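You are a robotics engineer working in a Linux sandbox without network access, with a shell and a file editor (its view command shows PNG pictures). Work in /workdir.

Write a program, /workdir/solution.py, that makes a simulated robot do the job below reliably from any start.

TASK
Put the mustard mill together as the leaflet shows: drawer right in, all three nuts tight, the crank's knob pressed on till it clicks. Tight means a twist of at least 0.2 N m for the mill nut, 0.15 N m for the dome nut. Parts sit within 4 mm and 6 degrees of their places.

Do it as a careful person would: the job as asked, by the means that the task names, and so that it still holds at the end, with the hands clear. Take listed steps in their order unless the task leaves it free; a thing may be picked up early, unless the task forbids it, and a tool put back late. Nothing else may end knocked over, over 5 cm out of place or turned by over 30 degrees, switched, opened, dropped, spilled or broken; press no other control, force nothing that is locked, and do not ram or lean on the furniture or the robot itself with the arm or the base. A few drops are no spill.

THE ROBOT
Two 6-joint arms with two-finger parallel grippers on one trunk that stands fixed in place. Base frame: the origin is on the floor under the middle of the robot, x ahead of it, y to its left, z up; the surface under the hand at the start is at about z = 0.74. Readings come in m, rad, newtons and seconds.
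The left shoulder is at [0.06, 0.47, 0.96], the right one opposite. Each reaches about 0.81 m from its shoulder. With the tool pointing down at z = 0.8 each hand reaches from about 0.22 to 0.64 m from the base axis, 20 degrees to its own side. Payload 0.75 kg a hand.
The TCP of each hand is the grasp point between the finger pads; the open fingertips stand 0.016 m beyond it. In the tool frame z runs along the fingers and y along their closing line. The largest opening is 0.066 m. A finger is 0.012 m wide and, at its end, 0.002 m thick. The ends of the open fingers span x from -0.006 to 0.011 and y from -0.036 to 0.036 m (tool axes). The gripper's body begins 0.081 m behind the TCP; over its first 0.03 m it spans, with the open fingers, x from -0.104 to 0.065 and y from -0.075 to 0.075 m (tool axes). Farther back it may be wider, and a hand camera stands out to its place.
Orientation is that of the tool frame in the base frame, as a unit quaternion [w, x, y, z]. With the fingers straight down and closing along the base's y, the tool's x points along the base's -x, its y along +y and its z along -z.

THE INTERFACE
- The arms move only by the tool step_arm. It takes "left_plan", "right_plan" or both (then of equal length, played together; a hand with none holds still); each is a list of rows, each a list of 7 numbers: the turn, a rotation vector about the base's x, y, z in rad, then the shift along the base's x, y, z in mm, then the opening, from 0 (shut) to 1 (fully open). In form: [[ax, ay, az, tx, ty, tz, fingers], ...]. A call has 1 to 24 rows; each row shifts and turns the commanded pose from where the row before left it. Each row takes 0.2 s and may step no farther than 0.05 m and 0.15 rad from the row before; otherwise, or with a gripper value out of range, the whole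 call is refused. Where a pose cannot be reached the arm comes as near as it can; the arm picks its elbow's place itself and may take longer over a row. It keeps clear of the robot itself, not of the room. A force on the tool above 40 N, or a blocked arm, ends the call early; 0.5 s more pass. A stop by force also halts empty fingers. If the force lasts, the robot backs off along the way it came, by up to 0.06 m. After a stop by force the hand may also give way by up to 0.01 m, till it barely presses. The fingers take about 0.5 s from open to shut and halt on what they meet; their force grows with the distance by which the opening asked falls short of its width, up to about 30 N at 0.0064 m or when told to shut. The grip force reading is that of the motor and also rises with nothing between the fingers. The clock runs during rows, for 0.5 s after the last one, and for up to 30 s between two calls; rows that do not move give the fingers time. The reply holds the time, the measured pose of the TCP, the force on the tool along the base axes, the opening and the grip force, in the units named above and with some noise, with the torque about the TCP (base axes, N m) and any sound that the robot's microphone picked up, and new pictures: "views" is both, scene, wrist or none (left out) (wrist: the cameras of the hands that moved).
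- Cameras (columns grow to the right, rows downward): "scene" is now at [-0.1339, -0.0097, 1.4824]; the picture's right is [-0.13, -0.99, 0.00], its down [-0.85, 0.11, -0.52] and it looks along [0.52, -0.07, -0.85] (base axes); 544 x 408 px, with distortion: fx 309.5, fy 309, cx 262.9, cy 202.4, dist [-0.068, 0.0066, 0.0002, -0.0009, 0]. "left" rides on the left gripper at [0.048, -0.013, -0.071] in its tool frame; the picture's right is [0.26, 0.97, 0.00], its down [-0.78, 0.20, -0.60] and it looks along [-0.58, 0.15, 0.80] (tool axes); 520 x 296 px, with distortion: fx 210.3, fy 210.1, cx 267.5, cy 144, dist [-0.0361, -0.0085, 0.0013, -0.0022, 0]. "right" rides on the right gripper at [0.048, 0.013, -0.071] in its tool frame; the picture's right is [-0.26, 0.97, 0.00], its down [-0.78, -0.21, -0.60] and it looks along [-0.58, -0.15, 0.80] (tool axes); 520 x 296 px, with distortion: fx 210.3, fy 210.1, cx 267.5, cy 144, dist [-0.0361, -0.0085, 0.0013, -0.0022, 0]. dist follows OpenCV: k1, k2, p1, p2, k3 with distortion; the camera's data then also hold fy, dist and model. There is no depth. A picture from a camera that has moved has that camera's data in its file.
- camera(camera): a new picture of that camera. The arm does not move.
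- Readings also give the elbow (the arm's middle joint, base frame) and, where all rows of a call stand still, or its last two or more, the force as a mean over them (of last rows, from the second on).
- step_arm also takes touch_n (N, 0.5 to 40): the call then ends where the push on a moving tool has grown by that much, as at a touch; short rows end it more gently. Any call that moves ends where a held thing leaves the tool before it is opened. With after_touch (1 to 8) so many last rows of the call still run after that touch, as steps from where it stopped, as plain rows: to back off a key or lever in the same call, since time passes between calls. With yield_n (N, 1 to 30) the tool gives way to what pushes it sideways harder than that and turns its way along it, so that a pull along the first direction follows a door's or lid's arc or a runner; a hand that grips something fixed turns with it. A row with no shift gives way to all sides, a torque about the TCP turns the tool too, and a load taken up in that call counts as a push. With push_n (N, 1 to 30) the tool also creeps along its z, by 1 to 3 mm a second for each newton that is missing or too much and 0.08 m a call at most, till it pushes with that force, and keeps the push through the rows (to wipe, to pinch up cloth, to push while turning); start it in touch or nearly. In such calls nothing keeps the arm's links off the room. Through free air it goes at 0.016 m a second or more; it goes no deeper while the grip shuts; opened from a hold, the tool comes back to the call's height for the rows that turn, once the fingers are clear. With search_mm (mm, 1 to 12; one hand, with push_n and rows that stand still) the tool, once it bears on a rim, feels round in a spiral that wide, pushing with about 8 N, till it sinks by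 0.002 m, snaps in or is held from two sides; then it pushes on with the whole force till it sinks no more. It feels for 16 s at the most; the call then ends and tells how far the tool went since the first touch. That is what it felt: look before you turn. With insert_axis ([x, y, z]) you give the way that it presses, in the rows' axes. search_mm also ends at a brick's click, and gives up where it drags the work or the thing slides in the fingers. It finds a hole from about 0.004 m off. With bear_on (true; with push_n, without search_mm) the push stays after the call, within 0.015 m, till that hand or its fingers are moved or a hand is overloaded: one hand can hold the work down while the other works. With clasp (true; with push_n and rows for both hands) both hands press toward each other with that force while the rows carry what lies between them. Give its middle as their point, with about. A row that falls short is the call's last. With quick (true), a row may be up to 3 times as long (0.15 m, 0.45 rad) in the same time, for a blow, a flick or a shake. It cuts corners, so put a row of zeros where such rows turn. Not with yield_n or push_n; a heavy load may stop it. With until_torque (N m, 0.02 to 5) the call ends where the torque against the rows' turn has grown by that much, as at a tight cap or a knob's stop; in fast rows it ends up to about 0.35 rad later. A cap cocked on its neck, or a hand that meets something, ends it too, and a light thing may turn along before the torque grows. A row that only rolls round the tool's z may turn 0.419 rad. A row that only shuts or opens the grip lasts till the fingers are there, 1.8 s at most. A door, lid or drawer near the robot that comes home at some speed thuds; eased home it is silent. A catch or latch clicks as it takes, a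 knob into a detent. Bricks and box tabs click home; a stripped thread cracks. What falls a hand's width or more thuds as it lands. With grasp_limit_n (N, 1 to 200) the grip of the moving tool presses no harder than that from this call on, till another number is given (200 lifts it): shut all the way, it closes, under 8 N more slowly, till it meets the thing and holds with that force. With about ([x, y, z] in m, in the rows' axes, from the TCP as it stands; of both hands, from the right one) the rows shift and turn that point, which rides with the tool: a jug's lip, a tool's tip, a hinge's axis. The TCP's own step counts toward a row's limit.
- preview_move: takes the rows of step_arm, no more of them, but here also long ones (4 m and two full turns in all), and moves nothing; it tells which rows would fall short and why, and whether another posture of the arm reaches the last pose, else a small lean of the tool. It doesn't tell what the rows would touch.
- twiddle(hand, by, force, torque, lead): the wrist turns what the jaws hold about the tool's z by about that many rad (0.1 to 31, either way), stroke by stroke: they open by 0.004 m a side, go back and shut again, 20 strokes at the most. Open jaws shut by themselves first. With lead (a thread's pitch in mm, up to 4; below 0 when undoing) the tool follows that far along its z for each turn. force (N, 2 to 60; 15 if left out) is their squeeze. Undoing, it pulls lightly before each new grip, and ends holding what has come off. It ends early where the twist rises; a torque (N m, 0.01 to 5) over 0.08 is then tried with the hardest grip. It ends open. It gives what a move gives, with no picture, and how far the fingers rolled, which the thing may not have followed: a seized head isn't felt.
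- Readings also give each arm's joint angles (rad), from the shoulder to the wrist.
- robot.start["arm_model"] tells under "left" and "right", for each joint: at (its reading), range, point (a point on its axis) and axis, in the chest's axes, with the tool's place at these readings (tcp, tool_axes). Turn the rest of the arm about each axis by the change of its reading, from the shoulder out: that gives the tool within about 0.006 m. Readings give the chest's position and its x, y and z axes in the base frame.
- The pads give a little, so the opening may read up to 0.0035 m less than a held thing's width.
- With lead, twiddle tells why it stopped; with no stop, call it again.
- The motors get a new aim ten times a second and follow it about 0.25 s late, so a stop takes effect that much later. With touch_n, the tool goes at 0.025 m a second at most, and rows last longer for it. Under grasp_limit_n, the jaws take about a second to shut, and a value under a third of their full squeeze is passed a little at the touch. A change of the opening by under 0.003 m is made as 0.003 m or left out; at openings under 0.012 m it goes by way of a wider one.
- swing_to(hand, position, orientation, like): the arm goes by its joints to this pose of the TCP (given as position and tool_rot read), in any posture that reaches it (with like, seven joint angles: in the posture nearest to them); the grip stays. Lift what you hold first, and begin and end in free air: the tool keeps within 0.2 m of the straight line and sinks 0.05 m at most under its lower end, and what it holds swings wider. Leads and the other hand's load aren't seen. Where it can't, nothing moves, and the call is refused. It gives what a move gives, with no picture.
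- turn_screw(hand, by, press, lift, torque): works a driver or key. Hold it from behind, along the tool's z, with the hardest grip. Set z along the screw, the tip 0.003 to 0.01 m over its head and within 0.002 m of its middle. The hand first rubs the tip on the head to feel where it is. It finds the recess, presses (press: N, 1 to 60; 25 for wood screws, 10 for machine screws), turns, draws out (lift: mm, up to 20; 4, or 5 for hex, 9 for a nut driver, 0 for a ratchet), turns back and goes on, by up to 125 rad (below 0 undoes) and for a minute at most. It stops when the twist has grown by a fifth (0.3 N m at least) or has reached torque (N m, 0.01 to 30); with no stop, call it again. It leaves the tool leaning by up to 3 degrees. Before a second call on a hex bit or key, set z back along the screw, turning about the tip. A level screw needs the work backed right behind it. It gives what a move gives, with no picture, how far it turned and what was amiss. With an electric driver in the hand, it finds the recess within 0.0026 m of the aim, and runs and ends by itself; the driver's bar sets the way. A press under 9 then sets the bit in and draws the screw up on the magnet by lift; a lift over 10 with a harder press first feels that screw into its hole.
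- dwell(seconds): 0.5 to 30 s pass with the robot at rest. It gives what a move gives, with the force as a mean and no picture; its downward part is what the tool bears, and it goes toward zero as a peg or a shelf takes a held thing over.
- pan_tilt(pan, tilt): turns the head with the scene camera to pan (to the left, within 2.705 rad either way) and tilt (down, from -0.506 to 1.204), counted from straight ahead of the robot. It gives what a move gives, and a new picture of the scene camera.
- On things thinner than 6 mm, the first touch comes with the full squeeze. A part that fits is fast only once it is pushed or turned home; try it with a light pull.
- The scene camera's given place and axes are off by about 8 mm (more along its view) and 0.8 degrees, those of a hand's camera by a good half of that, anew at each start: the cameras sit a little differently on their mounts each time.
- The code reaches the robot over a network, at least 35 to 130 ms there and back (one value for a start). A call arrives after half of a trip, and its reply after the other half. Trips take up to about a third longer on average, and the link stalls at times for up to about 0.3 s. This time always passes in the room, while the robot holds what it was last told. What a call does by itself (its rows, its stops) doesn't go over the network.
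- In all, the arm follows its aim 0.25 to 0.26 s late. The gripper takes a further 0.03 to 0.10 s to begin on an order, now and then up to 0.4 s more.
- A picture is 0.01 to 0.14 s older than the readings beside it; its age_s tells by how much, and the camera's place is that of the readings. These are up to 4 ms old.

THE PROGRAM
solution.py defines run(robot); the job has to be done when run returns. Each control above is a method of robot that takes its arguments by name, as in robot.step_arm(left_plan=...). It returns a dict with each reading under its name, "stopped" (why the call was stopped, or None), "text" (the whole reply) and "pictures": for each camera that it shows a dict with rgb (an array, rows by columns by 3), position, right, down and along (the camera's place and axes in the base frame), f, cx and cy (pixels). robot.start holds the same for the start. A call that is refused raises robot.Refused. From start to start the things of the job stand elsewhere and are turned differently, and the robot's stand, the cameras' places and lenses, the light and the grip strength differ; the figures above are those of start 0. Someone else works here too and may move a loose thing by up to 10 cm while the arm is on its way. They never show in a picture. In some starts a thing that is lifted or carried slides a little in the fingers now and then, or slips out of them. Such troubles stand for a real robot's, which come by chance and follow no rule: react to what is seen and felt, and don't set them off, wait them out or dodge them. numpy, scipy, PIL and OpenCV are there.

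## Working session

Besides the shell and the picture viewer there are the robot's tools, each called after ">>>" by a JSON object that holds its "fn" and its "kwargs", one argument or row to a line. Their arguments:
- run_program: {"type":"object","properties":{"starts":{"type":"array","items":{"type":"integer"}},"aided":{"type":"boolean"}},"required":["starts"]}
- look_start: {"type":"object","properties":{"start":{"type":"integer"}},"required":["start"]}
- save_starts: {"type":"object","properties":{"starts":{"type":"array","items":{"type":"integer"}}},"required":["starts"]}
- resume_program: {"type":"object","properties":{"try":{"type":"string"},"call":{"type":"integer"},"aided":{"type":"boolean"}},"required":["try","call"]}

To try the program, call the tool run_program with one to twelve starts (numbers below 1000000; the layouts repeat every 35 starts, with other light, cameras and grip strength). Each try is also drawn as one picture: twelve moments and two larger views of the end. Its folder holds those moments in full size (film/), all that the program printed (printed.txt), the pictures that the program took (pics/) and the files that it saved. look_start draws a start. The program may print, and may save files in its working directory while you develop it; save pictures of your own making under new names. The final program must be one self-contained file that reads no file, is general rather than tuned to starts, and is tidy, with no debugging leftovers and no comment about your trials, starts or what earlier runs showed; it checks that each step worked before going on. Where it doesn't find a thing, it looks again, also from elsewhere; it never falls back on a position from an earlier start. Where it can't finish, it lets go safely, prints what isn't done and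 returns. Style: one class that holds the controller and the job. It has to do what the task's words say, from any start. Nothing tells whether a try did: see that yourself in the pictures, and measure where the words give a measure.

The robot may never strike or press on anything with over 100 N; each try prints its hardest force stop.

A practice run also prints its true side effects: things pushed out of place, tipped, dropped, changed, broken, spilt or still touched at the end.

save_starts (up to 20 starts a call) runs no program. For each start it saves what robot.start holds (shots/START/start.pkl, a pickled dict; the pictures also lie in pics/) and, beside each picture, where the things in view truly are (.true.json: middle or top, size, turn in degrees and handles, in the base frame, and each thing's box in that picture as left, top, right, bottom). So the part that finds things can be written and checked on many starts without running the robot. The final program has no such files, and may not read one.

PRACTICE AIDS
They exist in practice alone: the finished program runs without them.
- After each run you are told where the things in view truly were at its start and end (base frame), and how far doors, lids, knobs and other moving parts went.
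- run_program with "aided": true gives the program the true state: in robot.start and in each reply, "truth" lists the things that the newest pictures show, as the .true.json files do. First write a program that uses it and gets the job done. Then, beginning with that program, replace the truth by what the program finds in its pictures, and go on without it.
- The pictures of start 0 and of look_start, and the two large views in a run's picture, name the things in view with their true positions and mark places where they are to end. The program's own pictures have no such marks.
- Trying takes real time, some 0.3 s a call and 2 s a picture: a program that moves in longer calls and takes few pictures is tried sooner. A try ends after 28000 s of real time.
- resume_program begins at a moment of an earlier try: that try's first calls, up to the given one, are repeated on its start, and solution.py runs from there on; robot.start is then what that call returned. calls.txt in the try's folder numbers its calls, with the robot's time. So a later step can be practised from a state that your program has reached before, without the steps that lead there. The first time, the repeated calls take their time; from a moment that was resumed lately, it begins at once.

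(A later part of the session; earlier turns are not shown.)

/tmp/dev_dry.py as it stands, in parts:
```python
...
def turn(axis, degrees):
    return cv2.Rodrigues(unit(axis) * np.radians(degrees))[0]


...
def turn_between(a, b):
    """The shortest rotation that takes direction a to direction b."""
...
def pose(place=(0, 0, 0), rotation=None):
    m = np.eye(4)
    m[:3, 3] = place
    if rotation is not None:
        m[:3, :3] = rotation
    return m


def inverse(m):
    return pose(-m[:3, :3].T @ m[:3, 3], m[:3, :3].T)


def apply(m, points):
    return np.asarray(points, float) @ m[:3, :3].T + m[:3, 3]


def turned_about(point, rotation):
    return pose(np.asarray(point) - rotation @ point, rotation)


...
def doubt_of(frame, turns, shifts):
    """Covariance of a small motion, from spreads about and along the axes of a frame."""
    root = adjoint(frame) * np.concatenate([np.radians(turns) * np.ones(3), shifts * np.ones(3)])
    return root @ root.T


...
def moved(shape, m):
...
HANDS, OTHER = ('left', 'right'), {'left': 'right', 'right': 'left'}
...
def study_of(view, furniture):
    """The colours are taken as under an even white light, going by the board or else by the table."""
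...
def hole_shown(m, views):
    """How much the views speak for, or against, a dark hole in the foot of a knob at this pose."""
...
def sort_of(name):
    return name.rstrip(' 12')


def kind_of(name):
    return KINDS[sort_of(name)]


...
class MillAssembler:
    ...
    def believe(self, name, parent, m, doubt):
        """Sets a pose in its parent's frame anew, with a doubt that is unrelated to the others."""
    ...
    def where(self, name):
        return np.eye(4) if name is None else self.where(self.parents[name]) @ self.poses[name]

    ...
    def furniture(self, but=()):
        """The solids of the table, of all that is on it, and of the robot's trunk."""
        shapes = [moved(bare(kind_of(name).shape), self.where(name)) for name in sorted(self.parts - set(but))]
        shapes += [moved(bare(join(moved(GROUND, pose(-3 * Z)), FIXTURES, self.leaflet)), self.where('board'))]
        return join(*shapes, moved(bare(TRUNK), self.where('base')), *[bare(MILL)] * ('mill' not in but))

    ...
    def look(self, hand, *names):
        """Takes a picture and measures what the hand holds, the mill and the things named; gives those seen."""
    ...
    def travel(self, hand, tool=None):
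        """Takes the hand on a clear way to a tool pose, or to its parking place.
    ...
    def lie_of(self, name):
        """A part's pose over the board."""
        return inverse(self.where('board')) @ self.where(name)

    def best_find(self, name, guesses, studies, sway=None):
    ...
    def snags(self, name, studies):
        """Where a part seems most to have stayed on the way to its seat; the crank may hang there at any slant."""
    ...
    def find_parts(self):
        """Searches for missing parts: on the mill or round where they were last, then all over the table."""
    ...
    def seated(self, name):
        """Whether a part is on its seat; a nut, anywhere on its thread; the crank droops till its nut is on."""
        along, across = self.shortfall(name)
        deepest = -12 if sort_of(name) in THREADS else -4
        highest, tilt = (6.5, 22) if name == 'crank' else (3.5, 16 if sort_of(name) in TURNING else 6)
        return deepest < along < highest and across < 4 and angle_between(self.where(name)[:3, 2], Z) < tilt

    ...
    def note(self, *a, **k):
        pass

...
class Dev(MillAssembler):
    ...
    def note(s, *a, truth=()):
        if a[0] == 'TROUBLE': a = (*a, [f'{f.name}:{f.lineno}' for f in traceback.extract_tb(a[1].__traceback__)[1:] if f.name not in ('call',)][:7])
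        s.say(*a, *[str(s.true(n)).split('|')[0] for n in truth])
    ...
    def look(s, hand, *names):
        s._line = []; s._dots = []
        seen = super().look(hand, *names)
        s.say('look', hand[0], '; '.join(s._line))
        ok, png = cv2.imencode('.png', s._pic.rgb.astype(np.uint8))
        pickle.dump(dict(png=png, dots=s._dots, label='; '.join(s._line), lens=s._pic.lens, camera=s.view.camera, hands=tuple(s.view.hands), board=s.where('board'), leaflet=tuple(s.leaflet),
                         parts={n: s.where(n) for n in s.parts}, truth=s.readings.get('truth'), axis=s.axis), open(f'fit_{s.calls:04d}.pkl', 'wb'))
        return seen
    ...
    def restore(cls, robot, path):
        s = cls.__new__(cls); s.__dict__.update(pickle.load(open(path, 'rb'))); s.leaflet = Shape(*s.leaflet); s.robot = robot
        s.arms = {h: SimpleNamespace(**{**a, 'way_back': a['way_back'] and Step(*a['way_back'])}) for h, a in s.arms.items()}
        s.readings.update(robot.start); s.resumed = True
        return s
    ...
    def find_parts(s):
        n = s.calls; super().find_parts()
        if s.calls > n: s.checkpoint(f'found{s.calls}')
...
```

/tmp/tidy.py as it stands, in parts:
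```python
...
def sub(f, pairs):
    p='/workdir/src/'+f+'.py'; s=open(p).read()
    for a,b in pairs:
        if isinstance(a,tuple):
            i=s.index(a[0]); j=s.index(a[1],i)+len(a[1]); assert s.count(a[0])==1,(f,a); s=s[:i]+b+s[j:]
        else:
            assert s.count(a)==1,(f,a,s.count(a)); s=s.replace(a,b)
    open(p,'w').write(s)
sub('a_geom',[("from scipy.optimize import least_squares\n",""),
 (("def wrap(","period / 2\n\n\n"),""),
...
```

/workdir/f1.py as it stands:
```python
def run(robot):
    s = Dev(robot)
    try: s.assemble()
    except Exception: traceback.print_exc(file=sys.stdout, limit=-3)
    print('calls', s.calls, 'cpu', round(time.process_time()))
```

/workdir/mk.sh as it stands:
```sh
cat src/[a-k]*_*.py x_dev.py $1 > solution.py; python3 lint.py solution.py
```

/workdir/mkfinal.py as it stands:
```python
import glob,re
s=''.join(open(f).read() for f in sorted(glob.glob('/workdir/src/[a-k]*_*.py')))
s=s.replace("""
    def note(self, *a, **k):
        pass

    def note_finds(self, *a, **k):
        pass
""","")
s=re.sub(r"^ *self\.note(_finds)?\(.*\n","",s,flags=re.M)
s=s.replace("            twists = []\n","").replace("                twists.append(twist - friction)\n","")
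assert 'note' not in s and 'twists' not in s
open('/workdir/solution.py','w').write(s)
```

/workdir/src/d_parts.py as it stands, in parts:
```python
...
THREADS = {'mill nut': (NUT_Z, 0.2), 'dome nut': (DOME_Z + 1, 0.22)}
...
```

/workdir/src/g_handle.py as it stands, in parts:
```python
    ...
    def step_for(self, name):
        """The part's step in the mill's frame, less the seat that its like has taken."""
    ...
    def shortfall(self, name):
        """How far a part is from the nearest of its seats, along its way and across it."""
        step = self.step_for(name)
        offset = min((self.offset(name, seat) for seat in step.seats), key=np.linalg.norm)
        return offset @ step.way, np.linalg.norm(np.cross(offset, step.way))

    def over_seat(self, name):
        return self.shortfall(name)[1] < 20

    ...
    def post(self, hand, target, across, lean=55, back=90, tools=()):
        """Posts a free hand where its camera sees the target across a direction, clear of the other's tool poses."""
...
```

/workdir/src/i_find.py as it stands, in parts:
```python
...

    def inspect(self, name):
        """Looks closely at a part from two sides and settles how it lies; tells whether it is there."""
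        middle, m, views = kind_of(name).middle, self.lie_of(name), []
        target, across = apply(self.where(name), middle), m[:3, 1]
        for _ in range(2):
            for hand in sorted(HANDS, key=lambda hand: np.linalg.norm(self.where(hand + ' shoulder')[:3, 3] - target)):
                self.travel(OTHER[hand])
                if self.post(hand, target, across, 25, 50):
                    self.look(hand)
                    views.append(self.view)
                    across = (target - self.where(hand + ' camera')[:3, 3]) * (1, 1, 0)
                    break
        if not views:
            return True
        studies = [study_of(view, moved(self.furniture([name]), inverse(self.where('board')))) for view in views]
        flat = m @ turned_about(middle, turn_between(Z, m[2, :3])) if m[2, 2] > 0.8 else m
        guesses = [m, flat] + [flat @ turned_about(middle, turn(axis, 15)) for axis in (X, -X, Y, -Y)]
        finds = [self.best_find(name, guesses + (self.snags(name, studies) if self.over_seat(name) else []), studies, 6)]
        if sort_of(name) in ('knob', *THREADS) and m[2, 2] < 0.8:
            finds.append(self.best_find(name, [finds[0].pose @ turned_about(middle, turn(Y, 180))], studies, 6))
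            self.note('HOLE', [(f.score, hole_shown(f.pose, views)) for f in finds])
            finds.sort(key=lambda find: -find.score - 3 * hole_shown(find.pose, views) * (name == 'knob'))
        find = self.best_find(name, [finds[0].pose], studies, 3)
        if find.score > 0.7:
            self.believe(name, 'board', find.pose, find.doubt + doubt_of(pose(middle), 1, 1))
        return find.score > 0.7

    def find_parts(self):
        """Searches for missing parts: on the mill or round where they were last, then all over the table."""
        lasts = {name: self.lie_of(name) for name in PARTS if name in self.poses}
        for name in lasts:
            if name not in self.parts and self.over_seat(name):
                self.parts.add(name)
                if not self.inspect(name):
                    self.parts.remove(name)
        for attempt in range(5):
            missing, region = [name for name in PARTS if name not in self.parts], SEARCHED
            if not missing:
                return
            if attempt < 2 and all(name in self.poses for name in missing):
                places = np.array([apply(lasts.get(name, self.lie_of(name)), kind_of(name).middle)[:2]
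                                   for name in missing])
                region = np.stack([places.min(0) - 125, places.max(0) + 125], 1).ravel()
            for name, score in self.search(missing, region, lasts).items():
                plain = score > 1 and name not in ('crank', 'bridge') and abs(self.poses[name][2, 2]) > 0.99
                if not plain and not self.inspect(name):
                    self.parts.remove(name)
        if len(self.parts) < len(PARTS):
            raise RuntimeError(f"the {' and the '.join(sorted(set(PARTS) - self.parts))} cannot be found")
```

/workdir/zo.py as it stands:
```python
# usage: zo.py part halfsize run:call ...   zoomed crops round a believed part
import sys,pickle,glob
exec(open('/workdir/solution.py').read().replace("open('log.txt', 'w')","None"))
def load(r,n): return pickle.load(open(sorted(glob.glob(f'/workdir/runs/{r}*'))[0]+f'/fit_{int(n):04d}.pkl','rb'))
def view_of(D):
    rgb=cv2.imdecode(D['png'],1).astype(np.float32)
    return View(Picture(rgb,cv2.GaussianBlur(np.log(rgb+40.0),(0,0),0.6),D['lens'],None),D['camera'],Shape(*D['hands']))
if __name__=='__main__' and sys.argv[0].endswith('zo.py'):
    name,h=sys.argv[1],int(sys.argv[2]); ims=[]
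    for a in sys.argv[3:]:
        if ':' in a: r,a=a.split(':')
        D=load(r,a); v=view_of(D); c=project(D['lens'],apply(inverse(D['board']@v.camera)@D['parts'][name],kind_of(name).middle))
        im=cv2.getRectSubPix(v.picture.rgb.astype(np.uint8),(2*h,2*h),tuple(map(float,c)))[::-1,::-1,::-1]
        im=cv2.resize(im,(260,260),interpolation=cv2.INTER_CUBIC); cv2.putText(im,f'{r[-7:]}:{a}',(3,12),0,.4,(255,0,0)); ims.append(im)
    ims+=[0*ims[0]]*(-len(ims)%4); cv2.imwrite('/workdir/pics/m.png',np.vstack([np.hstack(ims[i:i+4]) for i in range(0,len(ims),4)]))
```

```bash
cd /workdir && sed -i "s#\"open('log.txt', 'w')\",\"None\"#\"open('log.txt', 'w')\",\"open('/dev/null','w')\"#" zo.py && OMP_NUM_THREADS=1 python3 t_snag.py 2>&1 | cut -c1-200; for r in 036_start3 037_start32 037_start7 041_start46 037_start0; do echo == $r; grep -E "PLAN crank|MOVED crank|CHECKPOINT crank|PLAN dome|CHECKPOINT dome" runs/$r/log.txt | cut -c1-150; done
```

```text
049_start71 [-27.  19. 146.] 145.0 51
[125, 129] [array([-110.,   44.,  236.]), array([-119.,   43.,  233.])]
0.10256576538085938 [(np.float64(165.0), 143, 60), (np.float64(157.0), 137, 60), (np.float64(165.0), 143, 50), (np.float64(153.0), 137, 60), (np.float64(173.0), 143, 60), (np.float64(169.0), 137, 60)]
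[883 1466s] FINDS crank 0.84 [-25  18 147] t50 y143 | 0.79 [-25  21 134] t69 y136 ||  true [-145.  235.   13.] yaw -152.0 tilt 0 
[883 1466s] FINDS crank 0.83 [-26  18 147] t49 y144 ||  true [-145.  235.   13.] yaw -152.0 tilt 0 
[  3.   -1.7 167.4]
[132, 144] [array([-105.,  -40.,  236.]), array([-69., 127., 233.])]
0.10159897804260254 [(np.float64(169.0), 143, 50), (np.float64(165.0), 149, 50), (np.float64(165.0), 143, 50), (np.float64(169.0), 149, 60), (np.float64(173.0), 149, 60), (np.float64(161.0), 149, 50)]
[883 1466s] FINDS crank 0.95 [-26  19 146] t51 y146 ||  true [-145.  235.   13.] yaw -152.0 tilt 0 
[883 1466s] FINDS crank 0.94 [-26  19 146] t51 y146 ||  true [-145.  235.   13.] yaw -152.0 tilt 0 
[  2.2  -0.9 167.4]
[133, 151] [array([-112.,  -26.,  238.]), array([-89., 125., 234.])]
0.0977177619934082 [(np.float64(169.0), 143, 50), (np.float64(165.0), 143, 50), (np.float64(165.0), -55, 10), (np.float64(169.0), -49, 20), (np.float64(169.0), 149, 60), (np.float64(165.0), -49, 10)]
[883 1466s] FINDS crank 0.90 [-26  19 147] t49 y146 | 0.62 [ 25 -32 167] t20 y-47 | 0.54 [ 21 -37 166] t20 y-58 ||  true [-145.  235.   13.] yaw -152.0 tilt 0 
[883 1466s] FINDS crank 0.90 [-26  19 147] t49 y147 ||  true [-145.  235.   13.] yaw -152.0 tilt 0 
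[  3.2  -1.1 167.3]
seated False (np.float64(14.14821147431087), np.float64(2.582972483502686))
('crank', np.float64(5.309390851619453), 'left', array([-1.7,  1. ,  9. ]), array([  0. ,   0. , 153.2]), 'mill') (array([0., 0., 1.]), np.float64(6.85178852568913), (), 0, 'mill')
041_start48 [-19.  38. 146.] 146.0 56
[140, 142] [array([-95., -38., 236.]), array([-80., 126., 239.])]
0.0845792293548584 [(np.float64(161.0), 137, 50), (np.float64(165.0), 137, 50), (np.float64(173.0), 137, 60), (np.float64(169.0), 143, 50), (np.float64(169.0), 137, 60), (np.float64(169.0), 137, 50)]
[1016 1809s] FINDS crank 0.88 [-20  37 146] t56 y110 ||  true [-180.  265.   18.] yaw 16.0 tilt 6 
[1016 1809s] FINDS crank 0.89 [-19  37 146] t56 y110 ||  true [-180.  265.   18.] yaw 16.0 tilt 6 
[  3.8  12.7 168.8]
[142, 153] [array([-104.,  -31.,  237.]), array([-86., 141., 238.])]
0.09673905372619629 [(np.float64(165.0), 137, 50), (np.float64(161.0), 137, 50), (np.float64(173.0), 137, 60), (np.float64(169.0), 137, 60), (np.float64(169.0), 137, 50), (np.float64(169.0), -67, 40)]
[1016 1809s] FINDS crank 0.86 [-19  37 146] t56 y111 | 0.50 [-20  37 147] t58 y115 | 0.36 [ 14 -24 152] t35 y-73 ||  true [-180.  265.   18.] yaw 16.0 tilt 6 
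[1016 1809s] FINDS crank 0.86 [-19  37 146] t56 y111 ||  true [-180.  265.   18.] yaw 16.0 tilt 6 
[  5.   13.2 168.3]
[144, 166] [array([-111.,  -25.,  237.]), array([-106.,  -35.,  267.])]
0.09947872161865234 [(np.float64(173.0), 101, 60), (np.float64(173.0), 113, 60), (np.float64(173.0), 107, 60), (np.float64(173.0), 119, 60), (np.float64(169.0), 107, 60), (np.float64(169.0), 101, 60)]
[1016 1809s] FINDS crank 0.73 [  2  45 141] t61 y96 | 0.71 [-14  39 145] t59 y113 | 0.60 [ -8  37 146] t64 y110 ||  true [-180.  265.   18.] yaw 16.0 tilt 6 
[1016 1809s] FINDS crank 0.73 [  2  45 141] t61 y96 ||  true [-180.  265.   18.] yaw 16.0 tilt 6 
[  7.4  15.6 167.9]
seated False (np.float64(14.698341312467704), np.float64(5.635313548291019))
Traceback (most recent call last):
  File "/workdir/t_snag.py", line 23, in <module>
    c=s.plan('crank'); print(c and (c.name,c.cost,c.hand,apply(KINDS['crank'].holds[c.number].tool,PAD),c.seat[:3,3],c.step.on), s.way_out('crank')[1:])
  File "<string>", line 1478, in plan
  File "<string>", line 1390, in takings
AttributeError: 'types.SimpleNamespace' object has no attribute 'lens'
== 036_start3
[1276 2002s] PLAN crank left board [-195.6   51.1    0. ] cost 12.4 pick az 94 lean 3 place az 0 lean 0
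[1295 2028s] MOVED crank: true [-193.   89.   13.] yaw 90.0 tilt 0 | believed [-192.6   89.1   15.7] tilt 2.5 yaw 89 [-152.1  200.3]
[1295 2028s] PLAN crank left mill [  0.    0.  153.2] cost 4.4 pick az -89 lean 43 place az -50 lean 45
[1331 2084s] MOVED crank: true [-21.  35. 159.] yaw 122.0 tilt 16 | believed [-21.7  35.3 161.3] tilt 13.7 yaw 123 [4.3 0.7]
[1331 2084s] PLAN crank left mill [  0.    0.  153.2] cost 5.2 pick az -56 lean 49 place az -50 lean 35
[1367 2131s] MOVED crank: true [-22.  34. 161.] yaw 125.0 tilt 9 | believed [-21.8  32.6 162.1] tilt 8.7 yaw 125 [1.7 1.2]
[1367 2131s] CHECKPOINT crank call 1367 shots 248 cpu 171
[1367 2131s] PLAN dome nut right mill [  0.    0.  170.2] cost 3.6 pick az 29 lean 45 place az 75 lean 45
[1880 2779s] CHECKPOINT domenut call 1880 shots 315 cpu 195
== 037_start32
[822 1422s] PLAN crank left mill [  0.    0.  153.2] cost 4.3 pick az 48 lean 30 place az -50 lean 25
[859 1478s] MOVED crank: true [-23.  35. 159.] yaw 125.0 tilt 16 | believed [-25.4  33.7 168.7] tilt 3.5 yaw 127 [4.1 2.7]
[859 1478s] PLAN crank left mill [  0.    0.  153.2] cost 1.0 pick az -49 lean 38 place az -50 lean 35
[914 1615s] PLAN crank left mill [  0.    0.  153.2] cost 2.5 pick az -56 lean 38 place az -50 lean 25
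[949 1657s] MOVED crank: true [-23.  33. 161.] yaw 127.0 tilt 9 | believed [-23.6  32.2 167.2] tilt 2.0 yaw 128 [1.9 1.1]
[949 1657s] CHECKPOINT crank call 949 shots 227 cpu 182
[949 1657s] PLAN dome nut right mill [  0.    0.  170.2] cost 3.6 pick az 135 lean 25 place az 45 lean 25
[1209 2050s] CHECKPOINT domenut call 1209 shots 280 cpu 210
== 037_start7
[835 1478s] PLAN crank left mill [  0.    0.  153.2] cost 6.4 pick az -145 lean 52 place az -30 lean 52
[873 1544s] MOVED crank: true [-31.  22. 159.] yaw 142.0 tilt 16 | believed [-30.8  22.7 159.8] tilt 16.3 yaw 142 [4.6 1.1]
[873 1544s] PLAN crank left mill [  0.    0.  153.2] cost 2.0 pick az -38 lean 51 place az -50 lean 35
[908 1599s] MOVED crank: true [-20.  32. 160.] yaw 122.0 tilt 12 | believed [-20.   31.9 162.2] tilt 10.7 yaw 122 [3.1 0.6]
[908 1599s] CHECKPOINT crank call 908 shots 227 cpu 150
[908 1599s] PLAN dome nut right mill [  0.    0.  170.2] cost 3.8 pick az 136 lean 45 place az 30 lean 45
[1249 2161s] CHECKPOINT domenut call 1249 shots 305 cpu 187
== 041_start46
[933 1608s] PLAN crank left board [-188.8   88.7    0.1] cost 9.7 pick az -93 lean 13 place az 0 lean 0
[956 1642s] MOVED crank: true [-192.  121.   13.] yaw 92.0 tilt 0 | believed [-191.4  119.1   14.6] tilt 1.9 yaw 92 [-151.7  205.8]
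[956 1642s] PLAN crank right mill [  0.    0.  153.2] cost 4.5 pick az 174 lean 2 place az 0 lean 0
[995 1704s] MOVED crank: true [-33.  28. 159.] yaw 141.0 tilt 16 | believed [-31.9  26.4 160. ] tilt 16.5 yaw 141 [4.9 0.4]
[995 1704s] CHECKPOINT crank call 995 shots 240 cpu 177
[995 1704s] PLAN dome nut right mill [  0.    0.  170.2] cost 3.3 pick az -91 lean 15 place az 45 lean 15
== 037_start0
[902 1507s] PLAN crank left mill [  0.    0.  153.2] cost 6.6 pick az 106 lean 45 place az -50 lean 45
[937 1563s] MOVED crank: true [-21.  33. 160.] yaw 122.0 tilt 13 | believed [-22.1  33.  160.7] tilt 13.2 yaw 122 [3.4 0.4]
[937 1563s] CHECKPOINT crank call 937 shots 231 cpu 149
[937 1563s] PLAN dome nut right mill [  0.    0.  170.2] cost 3.6 pick az 120 lean 25 place az 45 lean 25
[1179 1936s] CHECKPOINT domenut call 1179 shots 284 cpu 176
```

```bash
cd /workdir && awk -F'[][ ]' '$2>=995' runs/041_start46/log.txt | grep -E "PLAN|MOVED|STROKE|TROUBLE|CHECK|LEAD|friction" | cut -c1-260 | head -30
```

```text
[995 1704s] MOVED crank: true [-33.  28. 159.] yaw 141.0 tilt 16 | believed [-31.9  26.4 160. ] tilt 16.5 yaw 141 [4.9 0.4]
[995 1704s] CHECKPOINT moved995 call 995 shots 240 cpu 177
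[995 1704s] CHECKPOINT crank call 995 shots 240 cpu 177
[995 1704s] PLAN dome nut right mill [  0.    0.  170.2] cost 3.3 pick az -91 lean 15 place az 45 lean 15
[1028 1757s] MOVED dome nut: true [ -1.   2. 179.] yaw -68.0 tilt 0 | believed [ -0.6   2.1 180.4] tilt 0.5 yaw 47 [0.9 1.1]
[1028 1757s] CHECKPOINT moved1028 call 1028 shots 249 cpu 181
[1028 1757s] LEAD ('left', 70, 0) 7.7132300712312185 7
[1049 1795s] friction right 15 120 -30 0.10093901673941505
[1058 1812s] STROKE 0 gap 7.37 [2]  dome nut: true [ -2.   3. 179.] yaw 121.0 tilt 1  crank: true [-16.  40. 158.] yaw 112.0 tilt 16 
[1066 1829s] STROKE 150 gap 6.79 [4]  dome nut: true [ -2.   2. 178.] yaw -27.0 tilt 0  crank: true [-16.  39. 158.] yaw 111.0 tilt 15 
[1074 1846s] STROKE 300 gap 6.56 [2]  dome nut: true [ -2.   2. 178.] yaw -174.0 tilt 0  crank: true [-17.  38. 159.] yaw 112.0 tilt 14 
[1085 1865s] STROKE 450 gap 6.17 [7]  dome nut: true [ -2.   3. 178.] yaw 36.0 tilt 1  crank: true [-17.  39. 159.] yaw 112.0 tilt 13 
[1093 1881s] STROKE 600 gap 5.78 [3]  dome nut: true [ -1.   1. 177.] yaw -113.0 tilt 0  crank: true [-16.  38. 160.] yaw 112.0 tilt 12 
[1101 1898s] STROKE 750 gap 5.34 [3]  dome nut: true [ -2.   2. 177.] yaw 97.0 tilt 1  crank: true [-17.  38. 160.] yaw 111.0 tilt 12 
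[1109 1915s] STROKE 900 gap 4.88 [-2]  dome nut: true [ -1.   2. 176.] yaw -50.0 tilt 0  crank: true [-16.  38. 160.] yaw 112.0 tilt 10 
[1117 1932s] STROKE 1050 gap 4.46 [1]  dome nut: true [ -1.   2. 176.] yaw 163.0 tilt 0  crank: true [-16.  38. 161.] yaw 112.0 tilt 9 
[1125 1948s] STROKE 1200 gap 3.93 [-4]  dome nut: true [ -1.   1. 175.] yaw 14.0 tilt 0  crank: true [-16.  38. 162.] yaw 112.0 tilt 7 
[1136 1967s] STROKE 1350 gap 3.44 [4]  dome nut: true [ -1.   2. 178.] yaw -135.0 tilt 1  crank: true [-16.  39. 166.] yaw 112.0 tilt 7 
[1144 1984s] STROKE 1500 gap 3.09 [4]  dome nut: true [ -2.   1. 175.] yaw 76.0 tilt 0  crank: true [-16.  38. 163.] yaw 112.0 tilt 5 
[1154 2002s] STROKE 1650 gap 2.64 [-3]  dome nut: true [ -1.   1. 174.] yaw -74.0 tilt 1  crank: true [-16.  37. 164.] yaw 112.0 tilt 3 
[1162 2018s] STROKE 1800 gap 2.29 [0]  dome nut: true [ -1.   1. 174.] yaw 136.0 tilt 0  crank: true [-16.  37. 165.] yaw 112.0 tilt 2 
[1170 2036s] STROKE 1950 gap 1.86 [3]  dome nut: true [ -1.   2. 173.] yaw -14.0 tilt 0  crank: true [-16.  38. 165.] yaw 112.0 tilt 1 
[1179 2054s] STROKE 2100 gap 1.48 [12]  dome nut: true [ -3.   2. 173.] yaw -137.0 tilt 0  crank: true [-11.  39. 166.] yaw 103.0 tilt 0 
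[1188 2072s] STROKE 2250 gap 1.22 [-34] stopped in row 14 (right hand): the held thing left the tool; the commanded pose is now the measured one dome nut: true [ -3.   3. 173.] yaw 178.0 tilt 1  crank: true [-13.  40. 166.] yaw 107.0 tilt 1 
[1194 2082s] TROUBLE the right arm fell short ['put_on:1870', 'secure:2030', 'secure:1854', 'tighten:1589', 'steer:1199', 'slide:2039', 'slide:1194']
[1236 2192s] CHECKPOINT found1236 call 1236 shots 297 cpu 231
[1236 2192s] LEAD ('left', 70, 15) 4.640424964281262 4
[1260 2237s] friction right 15 120 -30 0.08039966748441006
[1267 2251s] STROKE 0 gap 1.61 [-19] stopped in row 6 (right hand): the held thing left the tool; the commanded pose is now the measured one dome nut: true [ -3.   2. 173.] yaw 169.0 tilt 1  crank: true [-16.  38. 166.] yaw 109.0 tilt 1 
[1278 2266s] TROUBLE the grip missed the dome nut ['put_on:1870', 'secure:2030', 'secure:1854', 'tighten:1590', 'grip:1218']
```

```bash
cd /workdir && python3 mkfinal.py && python3 lint.py solution.py 120; diff final_c.py solution.py
```

```text
unused local i genexpr
unused local back moved
unused local out lathe
unused local a edges_seen_from
unused local frame skin
unused local pixels pixel_motion
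unused local width finger_corners
unused local side finger_corners
unused local grow finger_corners
unused local w joints_for
unused local along joint_path
unused local point holds
unused local width holds
unused local azimuths holds
unused local rolls holds
unused local tilt holds
unused local cost holds
unused local firm holds
unused local z over_studs
unused local inward white_sheet
unused local blue_at white_sheet
unused local agreement proposals
unused local points refined
unused local colours refined
unused local name members
unused local but members
unused local camera hands_in_view
unused local but obstacles
unused local arch route
unused local self best_carry
unused local under step_for
unused local taken step_for
unused local name in_lane
unused local tool_of longest_arc
unused local obstacles lead_crank
unused local studies best_find
unused local sway best_find
unused local furniture best_find
unused local sort best_find
unused local sole best_find
unused local over snags
unused globals []
unused attrs ['__init__', 'assemble']
long lines [(1955, 121)]
721,722c721,723
< # twins: the motions that take the part into itself; rests: how it may lie on a flat top, turned any way
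< Kind = namedtuple('Kind', 'kg shape skin middle holds twins rests')
---
> # twins: the motions that take the part into itself; rests: how it may lie on a flat top, turned any way;
> # falls: how else it may lie once it has fallen
> Kind = namedtuple('Kind', 'kg shape skin middle holds twins rests falls')
733c734,740
< def kind(kg, shape, twins, part_holds, tilts=(0,)):
---
> def hub_holds():
>     """The crank's hub grips like a hexagon: the pads go on two flats, clear of the arm, and as deep as they can."""
>     return [hold for azimuth, away in ((-30, -2), (30, -2), (150, 2), (210, 2)) for z, cost in ((9, 0), (11.3, 1))
>             for hold in holds(z * Z + away * level(azimuth), 24.5, (0, 25, 38, 45, 52), (azimuth,), cost=cost)]
> 
> 
> def kind(kg, shape, twins, part_holds, tilts=(0,), fallen=()):
736,738c743,745
<     rests = [pose(rotation=turn(Y, tilt)) @ pose(-middle) for tilt in tilts]
<     rests = [pose(-apply(rest, points)[:, 2].min() * Z) @ rest for rest in rests]
<     return Kind(kg, shape, points, middle, part_holds, twins, rests)
---
>     lies = [pose(rotation=turn(Y, tilt)) @ pose(-middle) for tilt in tilts + fallen]
>     lies = [pose(-apply(lie, points)[:, 2].min() * Z) @ lie for lie in lies]
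>     return Kind(kg, shape, points, middle, part_holds, twins, lies[:len(tilts)], lies[len(tilts):])
742c749
< HUB = (0, 0, 11.3)
---
> NUT_HOLDS = holds((0, 0, 12.5), 26, UPRIGHT_LEANS) + holds((0, 0, 11.5), 26, LYING_LEANS, rolls=(0, 180), cost=4)
757c764
<     'mill nut': kind(0.04, MILL_NUT, SPINS, holds((0, 0, 12.5), 26, UPRIGHT_LEANS)),
---
>     'mill nut': kind(0.04, MILL_NUT, SPINS, NUT_HOLDS, fallen=(90,)),
759,761c766
<                   holds(HUB, 26.2, (0, 25, 38), (-18, 0, 18, 165, 180, 195))
<                   + holds(HUB, 26.2, (45, 52), (-18, 162, 198), cost=1) + holds(HUB, 26.2, (45,), (153, 207), cost=1)
<                   + holds((CRANK_ARM, 0, 22), 7.8, (0, 30), (90, -90), cost=10, firm=False)
---
>                   hub_holds() + holds((CRANK_ARM, 0, 22), 7.8, (0, 30), (90, -90), cost=10, firm=False)
763c768
<     'dome nut': kind(0.06, DOME_NUT, SPINS, holds((0, 0, 12.5), 26, UPRIGHT_LEANS)),
---
>     'dome nut': kind(0.06, DOME_NUT, SPINS, NUT_HOLDS, fallen=(90,)),
786c791
<     'crank': Step([pose(CRANK_Z * Z, turn(Z, a)) for a in range(110, 151, 10)], Z, SHAFT_TOP - CRANK_Z, (19, 7.5), 32),
---
>     'crank': Step([pose(CRANK_Z * Z, turn(Z, a)) for a in range(110, 171, 10)], Z, SHAFT_TOP - CRANK_Z, (19, 7.5), 32),
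904a910,916
> def colour_score(sort, poses, studies):
>     """How much the studies show a part's colours at each of these poses."""
>     points, colours = core(sort)
>     weight, total = sum(votes(study, np.array([apply(m, points) for m in poses]), colours) for study in studies).mean(2)
>     return total / (weight + 0.2)
> 
> 
913c925
< def proposals(sort, studies, region):
---
> def proposals(sort, rests, studies, region):
924c936
<     for rest, lift in itertools.product(kind_.rests, (0, 7)):
---
>     for rest, lift in itertools.product(rests, (0, 7)):
959d970
<     weight, total = sum(votes(study, apply(m, points), colours) for study in studies).mean(1)
961c972
<     return Find(match + 0.5 * total / (weight + 0.2), m, doubt)
---
>     return Find(match + 0.5 * colour_score(sort, [m], studies)[0], m, doubt)
1393c1404
<         lane += [pose(rotation=turn(Z, side * 0.7 * step.twist)) for side in (1, -1) if step.twist > 5]
---
>         lane += [pose(rotation=turn(Z, side * step.twist)) for side in (1, -1) if step.twist > 5]
1491a1503,1505
>     def over_seat(self, name):
>         return self.shortfall(name)[1] < 20
> 
1556c1570
<         depth = max(gate - 6, -2)
---
>         depth, halfway = max(gate - 6, -2), max(gate - 3, gate / 2)
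1572,1576c1586,1594
<             if self.offset(name, seat) @ way > (gate + max(depth, 0)) / 2:
<                 shares = np.linspace(0, 1, 18 + step.twist)[1:]
<                 self.follow(hand, [tool(depth, aside + 1.6 * np.sin(np.pi * s) * level(40 * i), phase + 2 * np.pi * s)
<                                    for i, s in enumerate(shares)], free=False)
<             if self.offset(name, seat) @ way < (gate + max(depth, 0)) / 2:
---
>             shares = np.linspace(0, 1, 18 + step.twist)[1:]
>             spiral = [tool(depth, aside + 1.6 * np.sin(np.pi * s) * level(40 * i), phase + 2 * np.pi * s)
>                       for i, s in enumerate(shares)]
>             if self.offset(name, seat) @ way > halfway:
>                 for start in range(0, len(spiral), 9):
>                     self.follow(hand, spiral[start:start + 9], free=False)
>                     if self.offset(name, seat) @ way < min(depth + 1.5, halfway):
>                         break
>             if self.offset(name, seat) @ way < halfway:
1899c1917,1918
<                 guesses += itertools.islice(proposals(sort_of(name), studies, region), 7)
---
>                 for rests in (kind_of(name).rests, kind_of(name).falls * (name in lasts)):
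>                     guesses += itertools.islice(proposals(sort_of(name), rests, studies, region), 7)
1908a1928,1937
>     def snags(self, name, studies):
>         """Where a part seems most to have stayed on the way to its seat; the crank may hang there at any slant."""
>         step = self.step_for(name)
>         if name == 'crank':
>             step = step._replace(seats=[pose(CRANK_Z * Z, turn(Z, azimuth) @ turn(Y, droop))
>                                         for azimuth in range(0, 360, 6) for droop in range(0, 61, 10)])
>         over = inverse(self.where('board'))
>         poses = [over @ pose(out * step.way) @ seat for seat in step.seats for out in np.arange(0, step.clear + 1, 4)]
>         return [poses[i] for i in np.argsort(-colour_score(sort_of(name), poses, studies))[:6]]
> 
1926,1927c1955,1956
<         finds = [self.best_find(name, guesses, studies, 6)]
<         if name == 'knob' and m[2, 2] < 0.8:
---
>         finds = [self.best_find(name, guesses + (self.snags(name, studies) if self.over_seat(name) else []), studies, 6)]
>         if sort_of(name) in ('knob', *THREADS) and m[2, 2] < 0.8:
1929c1958
<             finds.sort(key=lambda find: -find.score - 3 * hole_shown(find.pose, views))
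---
>             finds.sort(key=lambda find: -find.score - 3 * hole_shown(find.pose, views) * (name == 'knob'))
1936c1965
<         """Searches for missing parts: round where they were last, then all over the table and from other places."""
---
>         """Searches for missing parts: on the mill or round where they were last, then all over the table."""
1937a1967,1971
>         for name in lasts:
>             if name not in self.parts and self.over_seat(name):
>                 self.parts.add(name)
>                 if not self.inspect(name):
>                     self.parts.remove(name)
2031c2065,2066
<                 self.believe(name, 'board', raised(self.lie_of(name), -lowest(name, self.lie_of(name))), np.eye(6))
---
>                 fall = 0 if self.over_seat(name) else lowest(name, self.lie_of(name))
>                 self.believe(name, 'board', raised(self.lie_of(name), -fall), np.eye(6))
```

```bash
cd /workdir && cat > /tmp/p3.py <<'EOF'
exec(open('/tmp/tidy.py').read().split("sub('a_geom'")[0])
sub('i_find',[
(("    def inspect(self, name):","        return find.score > 0.7\n"),
'''    def close_views(self, name):
        """Takes pictures of a part from nearby, from two sides."""
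        target, across, views = apply(self.where(name), kind_of(name).middle), self.where(name)[:3, 1], []
        for _ in range(2):
            for hand in sorted(HANDS, key=lambda hand: np.linalg.norm(self.where(hand + ' shoulder')[:3, 3] - target)):
                self.travel(OTHER[hand])
                if self.post(hand, target, across, 25, 50):
                    self.look(hand)
                    views.append(self.view)
                    across = (target - self.where(hand + ' camera')[:3, 3]) * (1, 1, 0)
                    break
        return views

    def inspect(self, name):
        """Looks closely at where a part is thought to be, and settles how it lies or that it is still missing."""
        self.parts.add(name)
        self.unsure = name
        views = self.close_views(name)
        self.unsure = None
        if not views:
            return
        middle, m = kind_of(name).middle, self.lie_of(name)
        studies = [study_of(view, moved(self.furniture([name]), inverse(self.where('board')))) for view in views]
        flat = m @ turned_about(middle, turn_between(Z, m[2, :3])) if m[2, 2] > 0.8 else m
        guesses = [m, flat] + [flat @ turned_about(middle, turn(axis, 15)) for axis in (X, -X, Y, -Y)]
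        if self.over_seat(name):
            guesses += self.snags(name, studies)
        finds = [self.best_find(name, guesses, studies, 6)]
        if sort_of(name) in ('knob', *THREADS) and finds[0].pose[2, 2] < 0.8:
            finds.append(self.best_find(name, [finds[0].pose @ turned_about(middle, turn(Y, 180))], studies, 6))
            self.note('HOLE', [(f.score, hole_shown(f.pose, views)) for f in finds])
            finds.sort(key=lambda find: -find.score - 3 * hole_shown(find.pose, views) * (name == 'knob'))
        find = self.best_find(name, [finds[0].pose], studies, 3)
        if find.score > 0.7:
            self.believe(name, 'board', find.pose, find.doubt + doubt_of(pose(middle), 1, 1))
        else:
            self.parts.remove(name)
'''),
("""                self.parts.add(name)
                if not self.inspect(name):
                    self.parts.remove(name)
        for attempt""","""                self.inspect(name)
        for attempt"""),
("""                if not plain and not self.inspect(name):
                    self.parts.remove(name)
""","""                if not plain:
                    self.inspect(name)
"""),
])
EOF
python3 /tmp/p3.py && sh mk.sh f1.py && cat > t_insp.py <<'EOF'
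import sys; sys.argv[0]='x'; exec(open('/workdir/zo.py').read())
LOG=sys.stdout
class R: start={}
r='056_start161'
for tag,name,ns in (('moved120','mill nut 1',(119,120)),('moved348','mill nut 2',(347,348)),('moved564','crank',(563,564)),('moved596','dome nut',(595,596)),('moved954','knob',(953,954)),
                    ('moved120','mill nut 2',(119,120)),('moved348','crank',(347,348)),('moved564','dome nut',(563,564)),('moved596','knob',(595,596)),('moved120','bridge',(119,120)),('moved120','hopper',(119,120)),('moved120','pillar 1',(119,120))):
    s=Dev.restore(R,f'runs/{r}/ck_{tag}.pkl')
    if not s.over_seat(name):
        print('--- phantom:'); 
        if name=='mill nut 2': s.fitted.append('mill nut 1')
        s.believe(name,'mill',s.step_for(name).seats[0],np.eye(6))
    s.parts.discard(name); s.fitted=[n for n in s.fitted if n!=name]
    s.close_views=lambda n:[view_of(load(r,k)) for k in ns]
    s.search=lambda *a: {}
    try: s.find_parts()
    except RuntimeError as e: print(e)
    print('==>',name,name in s.parts,s.seated(name),np.array(s.shortfall(name)))
EOF
OMP_NUM_THREADS=1 python3 t_insp.py 2>&1 | grep -v INSPECT | cut -c1-170
```

```text
[120 1070s] FINDS mill nut 1 0.96 [  2 -55 149] t2 y29 | 0.19 [  3  58 147] t7 y1 || None
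[120 1070s] FINDS mill nut 1 0.96 [  2 -55 149] t2 y29 || None
==> mill nut 1 True True [-0.6  1.9]
[348 1474s] FINDS mill nut 2 0.87 [  1  53 150] t2 y1 | 0.80 [  1  53 148] t10 y32 || None
[348 1474s] FINDS mill nut 2 0.86 [  1  53 150] t2 y0 || None
==> mill nut 2 True True [0.2 0.5]
[564 1836s] FINDS crank 0.95 [-37  10 162] t9 y168 | 0.46 [-33  10 165] t6 y162 | 0.42 [-36  11 164] t14 y158 || None
[564 1836s] FINDS crank 0.95 [-37  10 162] t9 y168 || None
==> crank True True [1.6 1. ]
[596 1889s] FINDS dome nut 0.77 [  1   0 180] t2 y30 || None
[596 1889s] FINDS dome nut 0.77 [  1   0 180] t1 y30 || None
==> dome nut True True [0.3 0.6]
[954 2408s] FINDS knob 0.86 [ -1 -78 181] t1 y42 | 0.79 [ -1 -76 183] t9 y-93 || None
[954 2408s] FINDS knob 0.86 [ -1 -78 181] t1 y42 || None
==> knob True True [0.7 1.1]
--- phantom:
[120 1070s] FINDS mill nut 2 0.25 [  7  56 146] t13 y-1 | 0.20 [ -4  52 147] t32 y-18 | 0.20 [  4  57 148] t17 y-4 || None
[120 1070s] FINDS mill nut 2 0.26 [ 11  55 145] t13 y5 || None
the mill nut 2 cannot be found
==> mill nut 2 False True [0. 0.]
--- phantom:
[348 1474s] FINDS crank 0.40 [ 29  -7 130] t50 y4 | 0.39 [ 30  -8 126] t56 y-3 | 0.36 [ 28  -1 135] t56 y10 || None
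[348 1474s] FINDS crank 0.36 [ 29  -6 130] t50 y5 || None
the crank cannot be found
==> crank False True [0. 0.]
--- phantom:
[564 1836s] FINDS dome nut 0.63 [  4   2 178] t2 y-0 | 0.60 [  0   4 178] t11 y-1 | 0.60 [  4   1 178] t19 y1 || None
[564 1836s] FINDS dome nut 0.60 [  4   2 178] t2 y-0 || None
the dome nut cannot be found
==> dome nut False True [0. 0.]
--- phantom:
[596 1889s] FINDS knob 0.48 [-75  14 178] t14 y168 | 0.47 [-76  17 180] t15 y168 | 0.46 [-73  12 178] t4 y168 || None
[596 1889s] FINDS knob 0.31 [-70  11 178] t17 y168 || None
the knob cannot be found
==> knob False True [0. 0.]
[120 1070s] FINDS bridge 0.97 [  1  -1 130] t3 y-0 | 0.25 [  7   0 149] t6 y-3 | 0.15 [  3   1 153] t3 y2 || None
[120 1070s] FINDS bridge 0.96 [  1  -1 130] t3 y-0 || None
==> bridge True True [-0.2  0.7]
[120 1070s] FINDS hopper 0.85 [ 1  0 92] t2 y-0 | 0.77 [ 2  1 89] t9 y0 | 0.47 [  3  -6 106] t10 y-0 || None
[120 1070s] FINDS hopper 0.83 [ 1  0 91] t1 y-0 || None
==> hopper True True [-0.3  0.4]
[120 1070s] FINDS pillar 1 0.98 [  1  54 104] t0 y-0 | 0.93 [ 1 53 95] t9 y1 | 0.66 [  2  54 108] t8 y0 || None
[120 1070s] FINDS pillar 1 0.97 [  1  54 104] t0 y-0 || None
==> pillar 1 True False [8.  0.7]
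```

```bash
cd /workdir && python3 mkfinal.py && python3 lint.py solution.py 120 | grep -v "unused local"; cp solution.py final_d.py; md5sum final_d.py; grep -nE "note|Dev|truth|open\(" solution.py
```

```text
unused globals []
unused attrs ['__init__', 'assemble']
long lines []
24c8055d10bcd5e801b3200b71b6e25a  final_d.py
```

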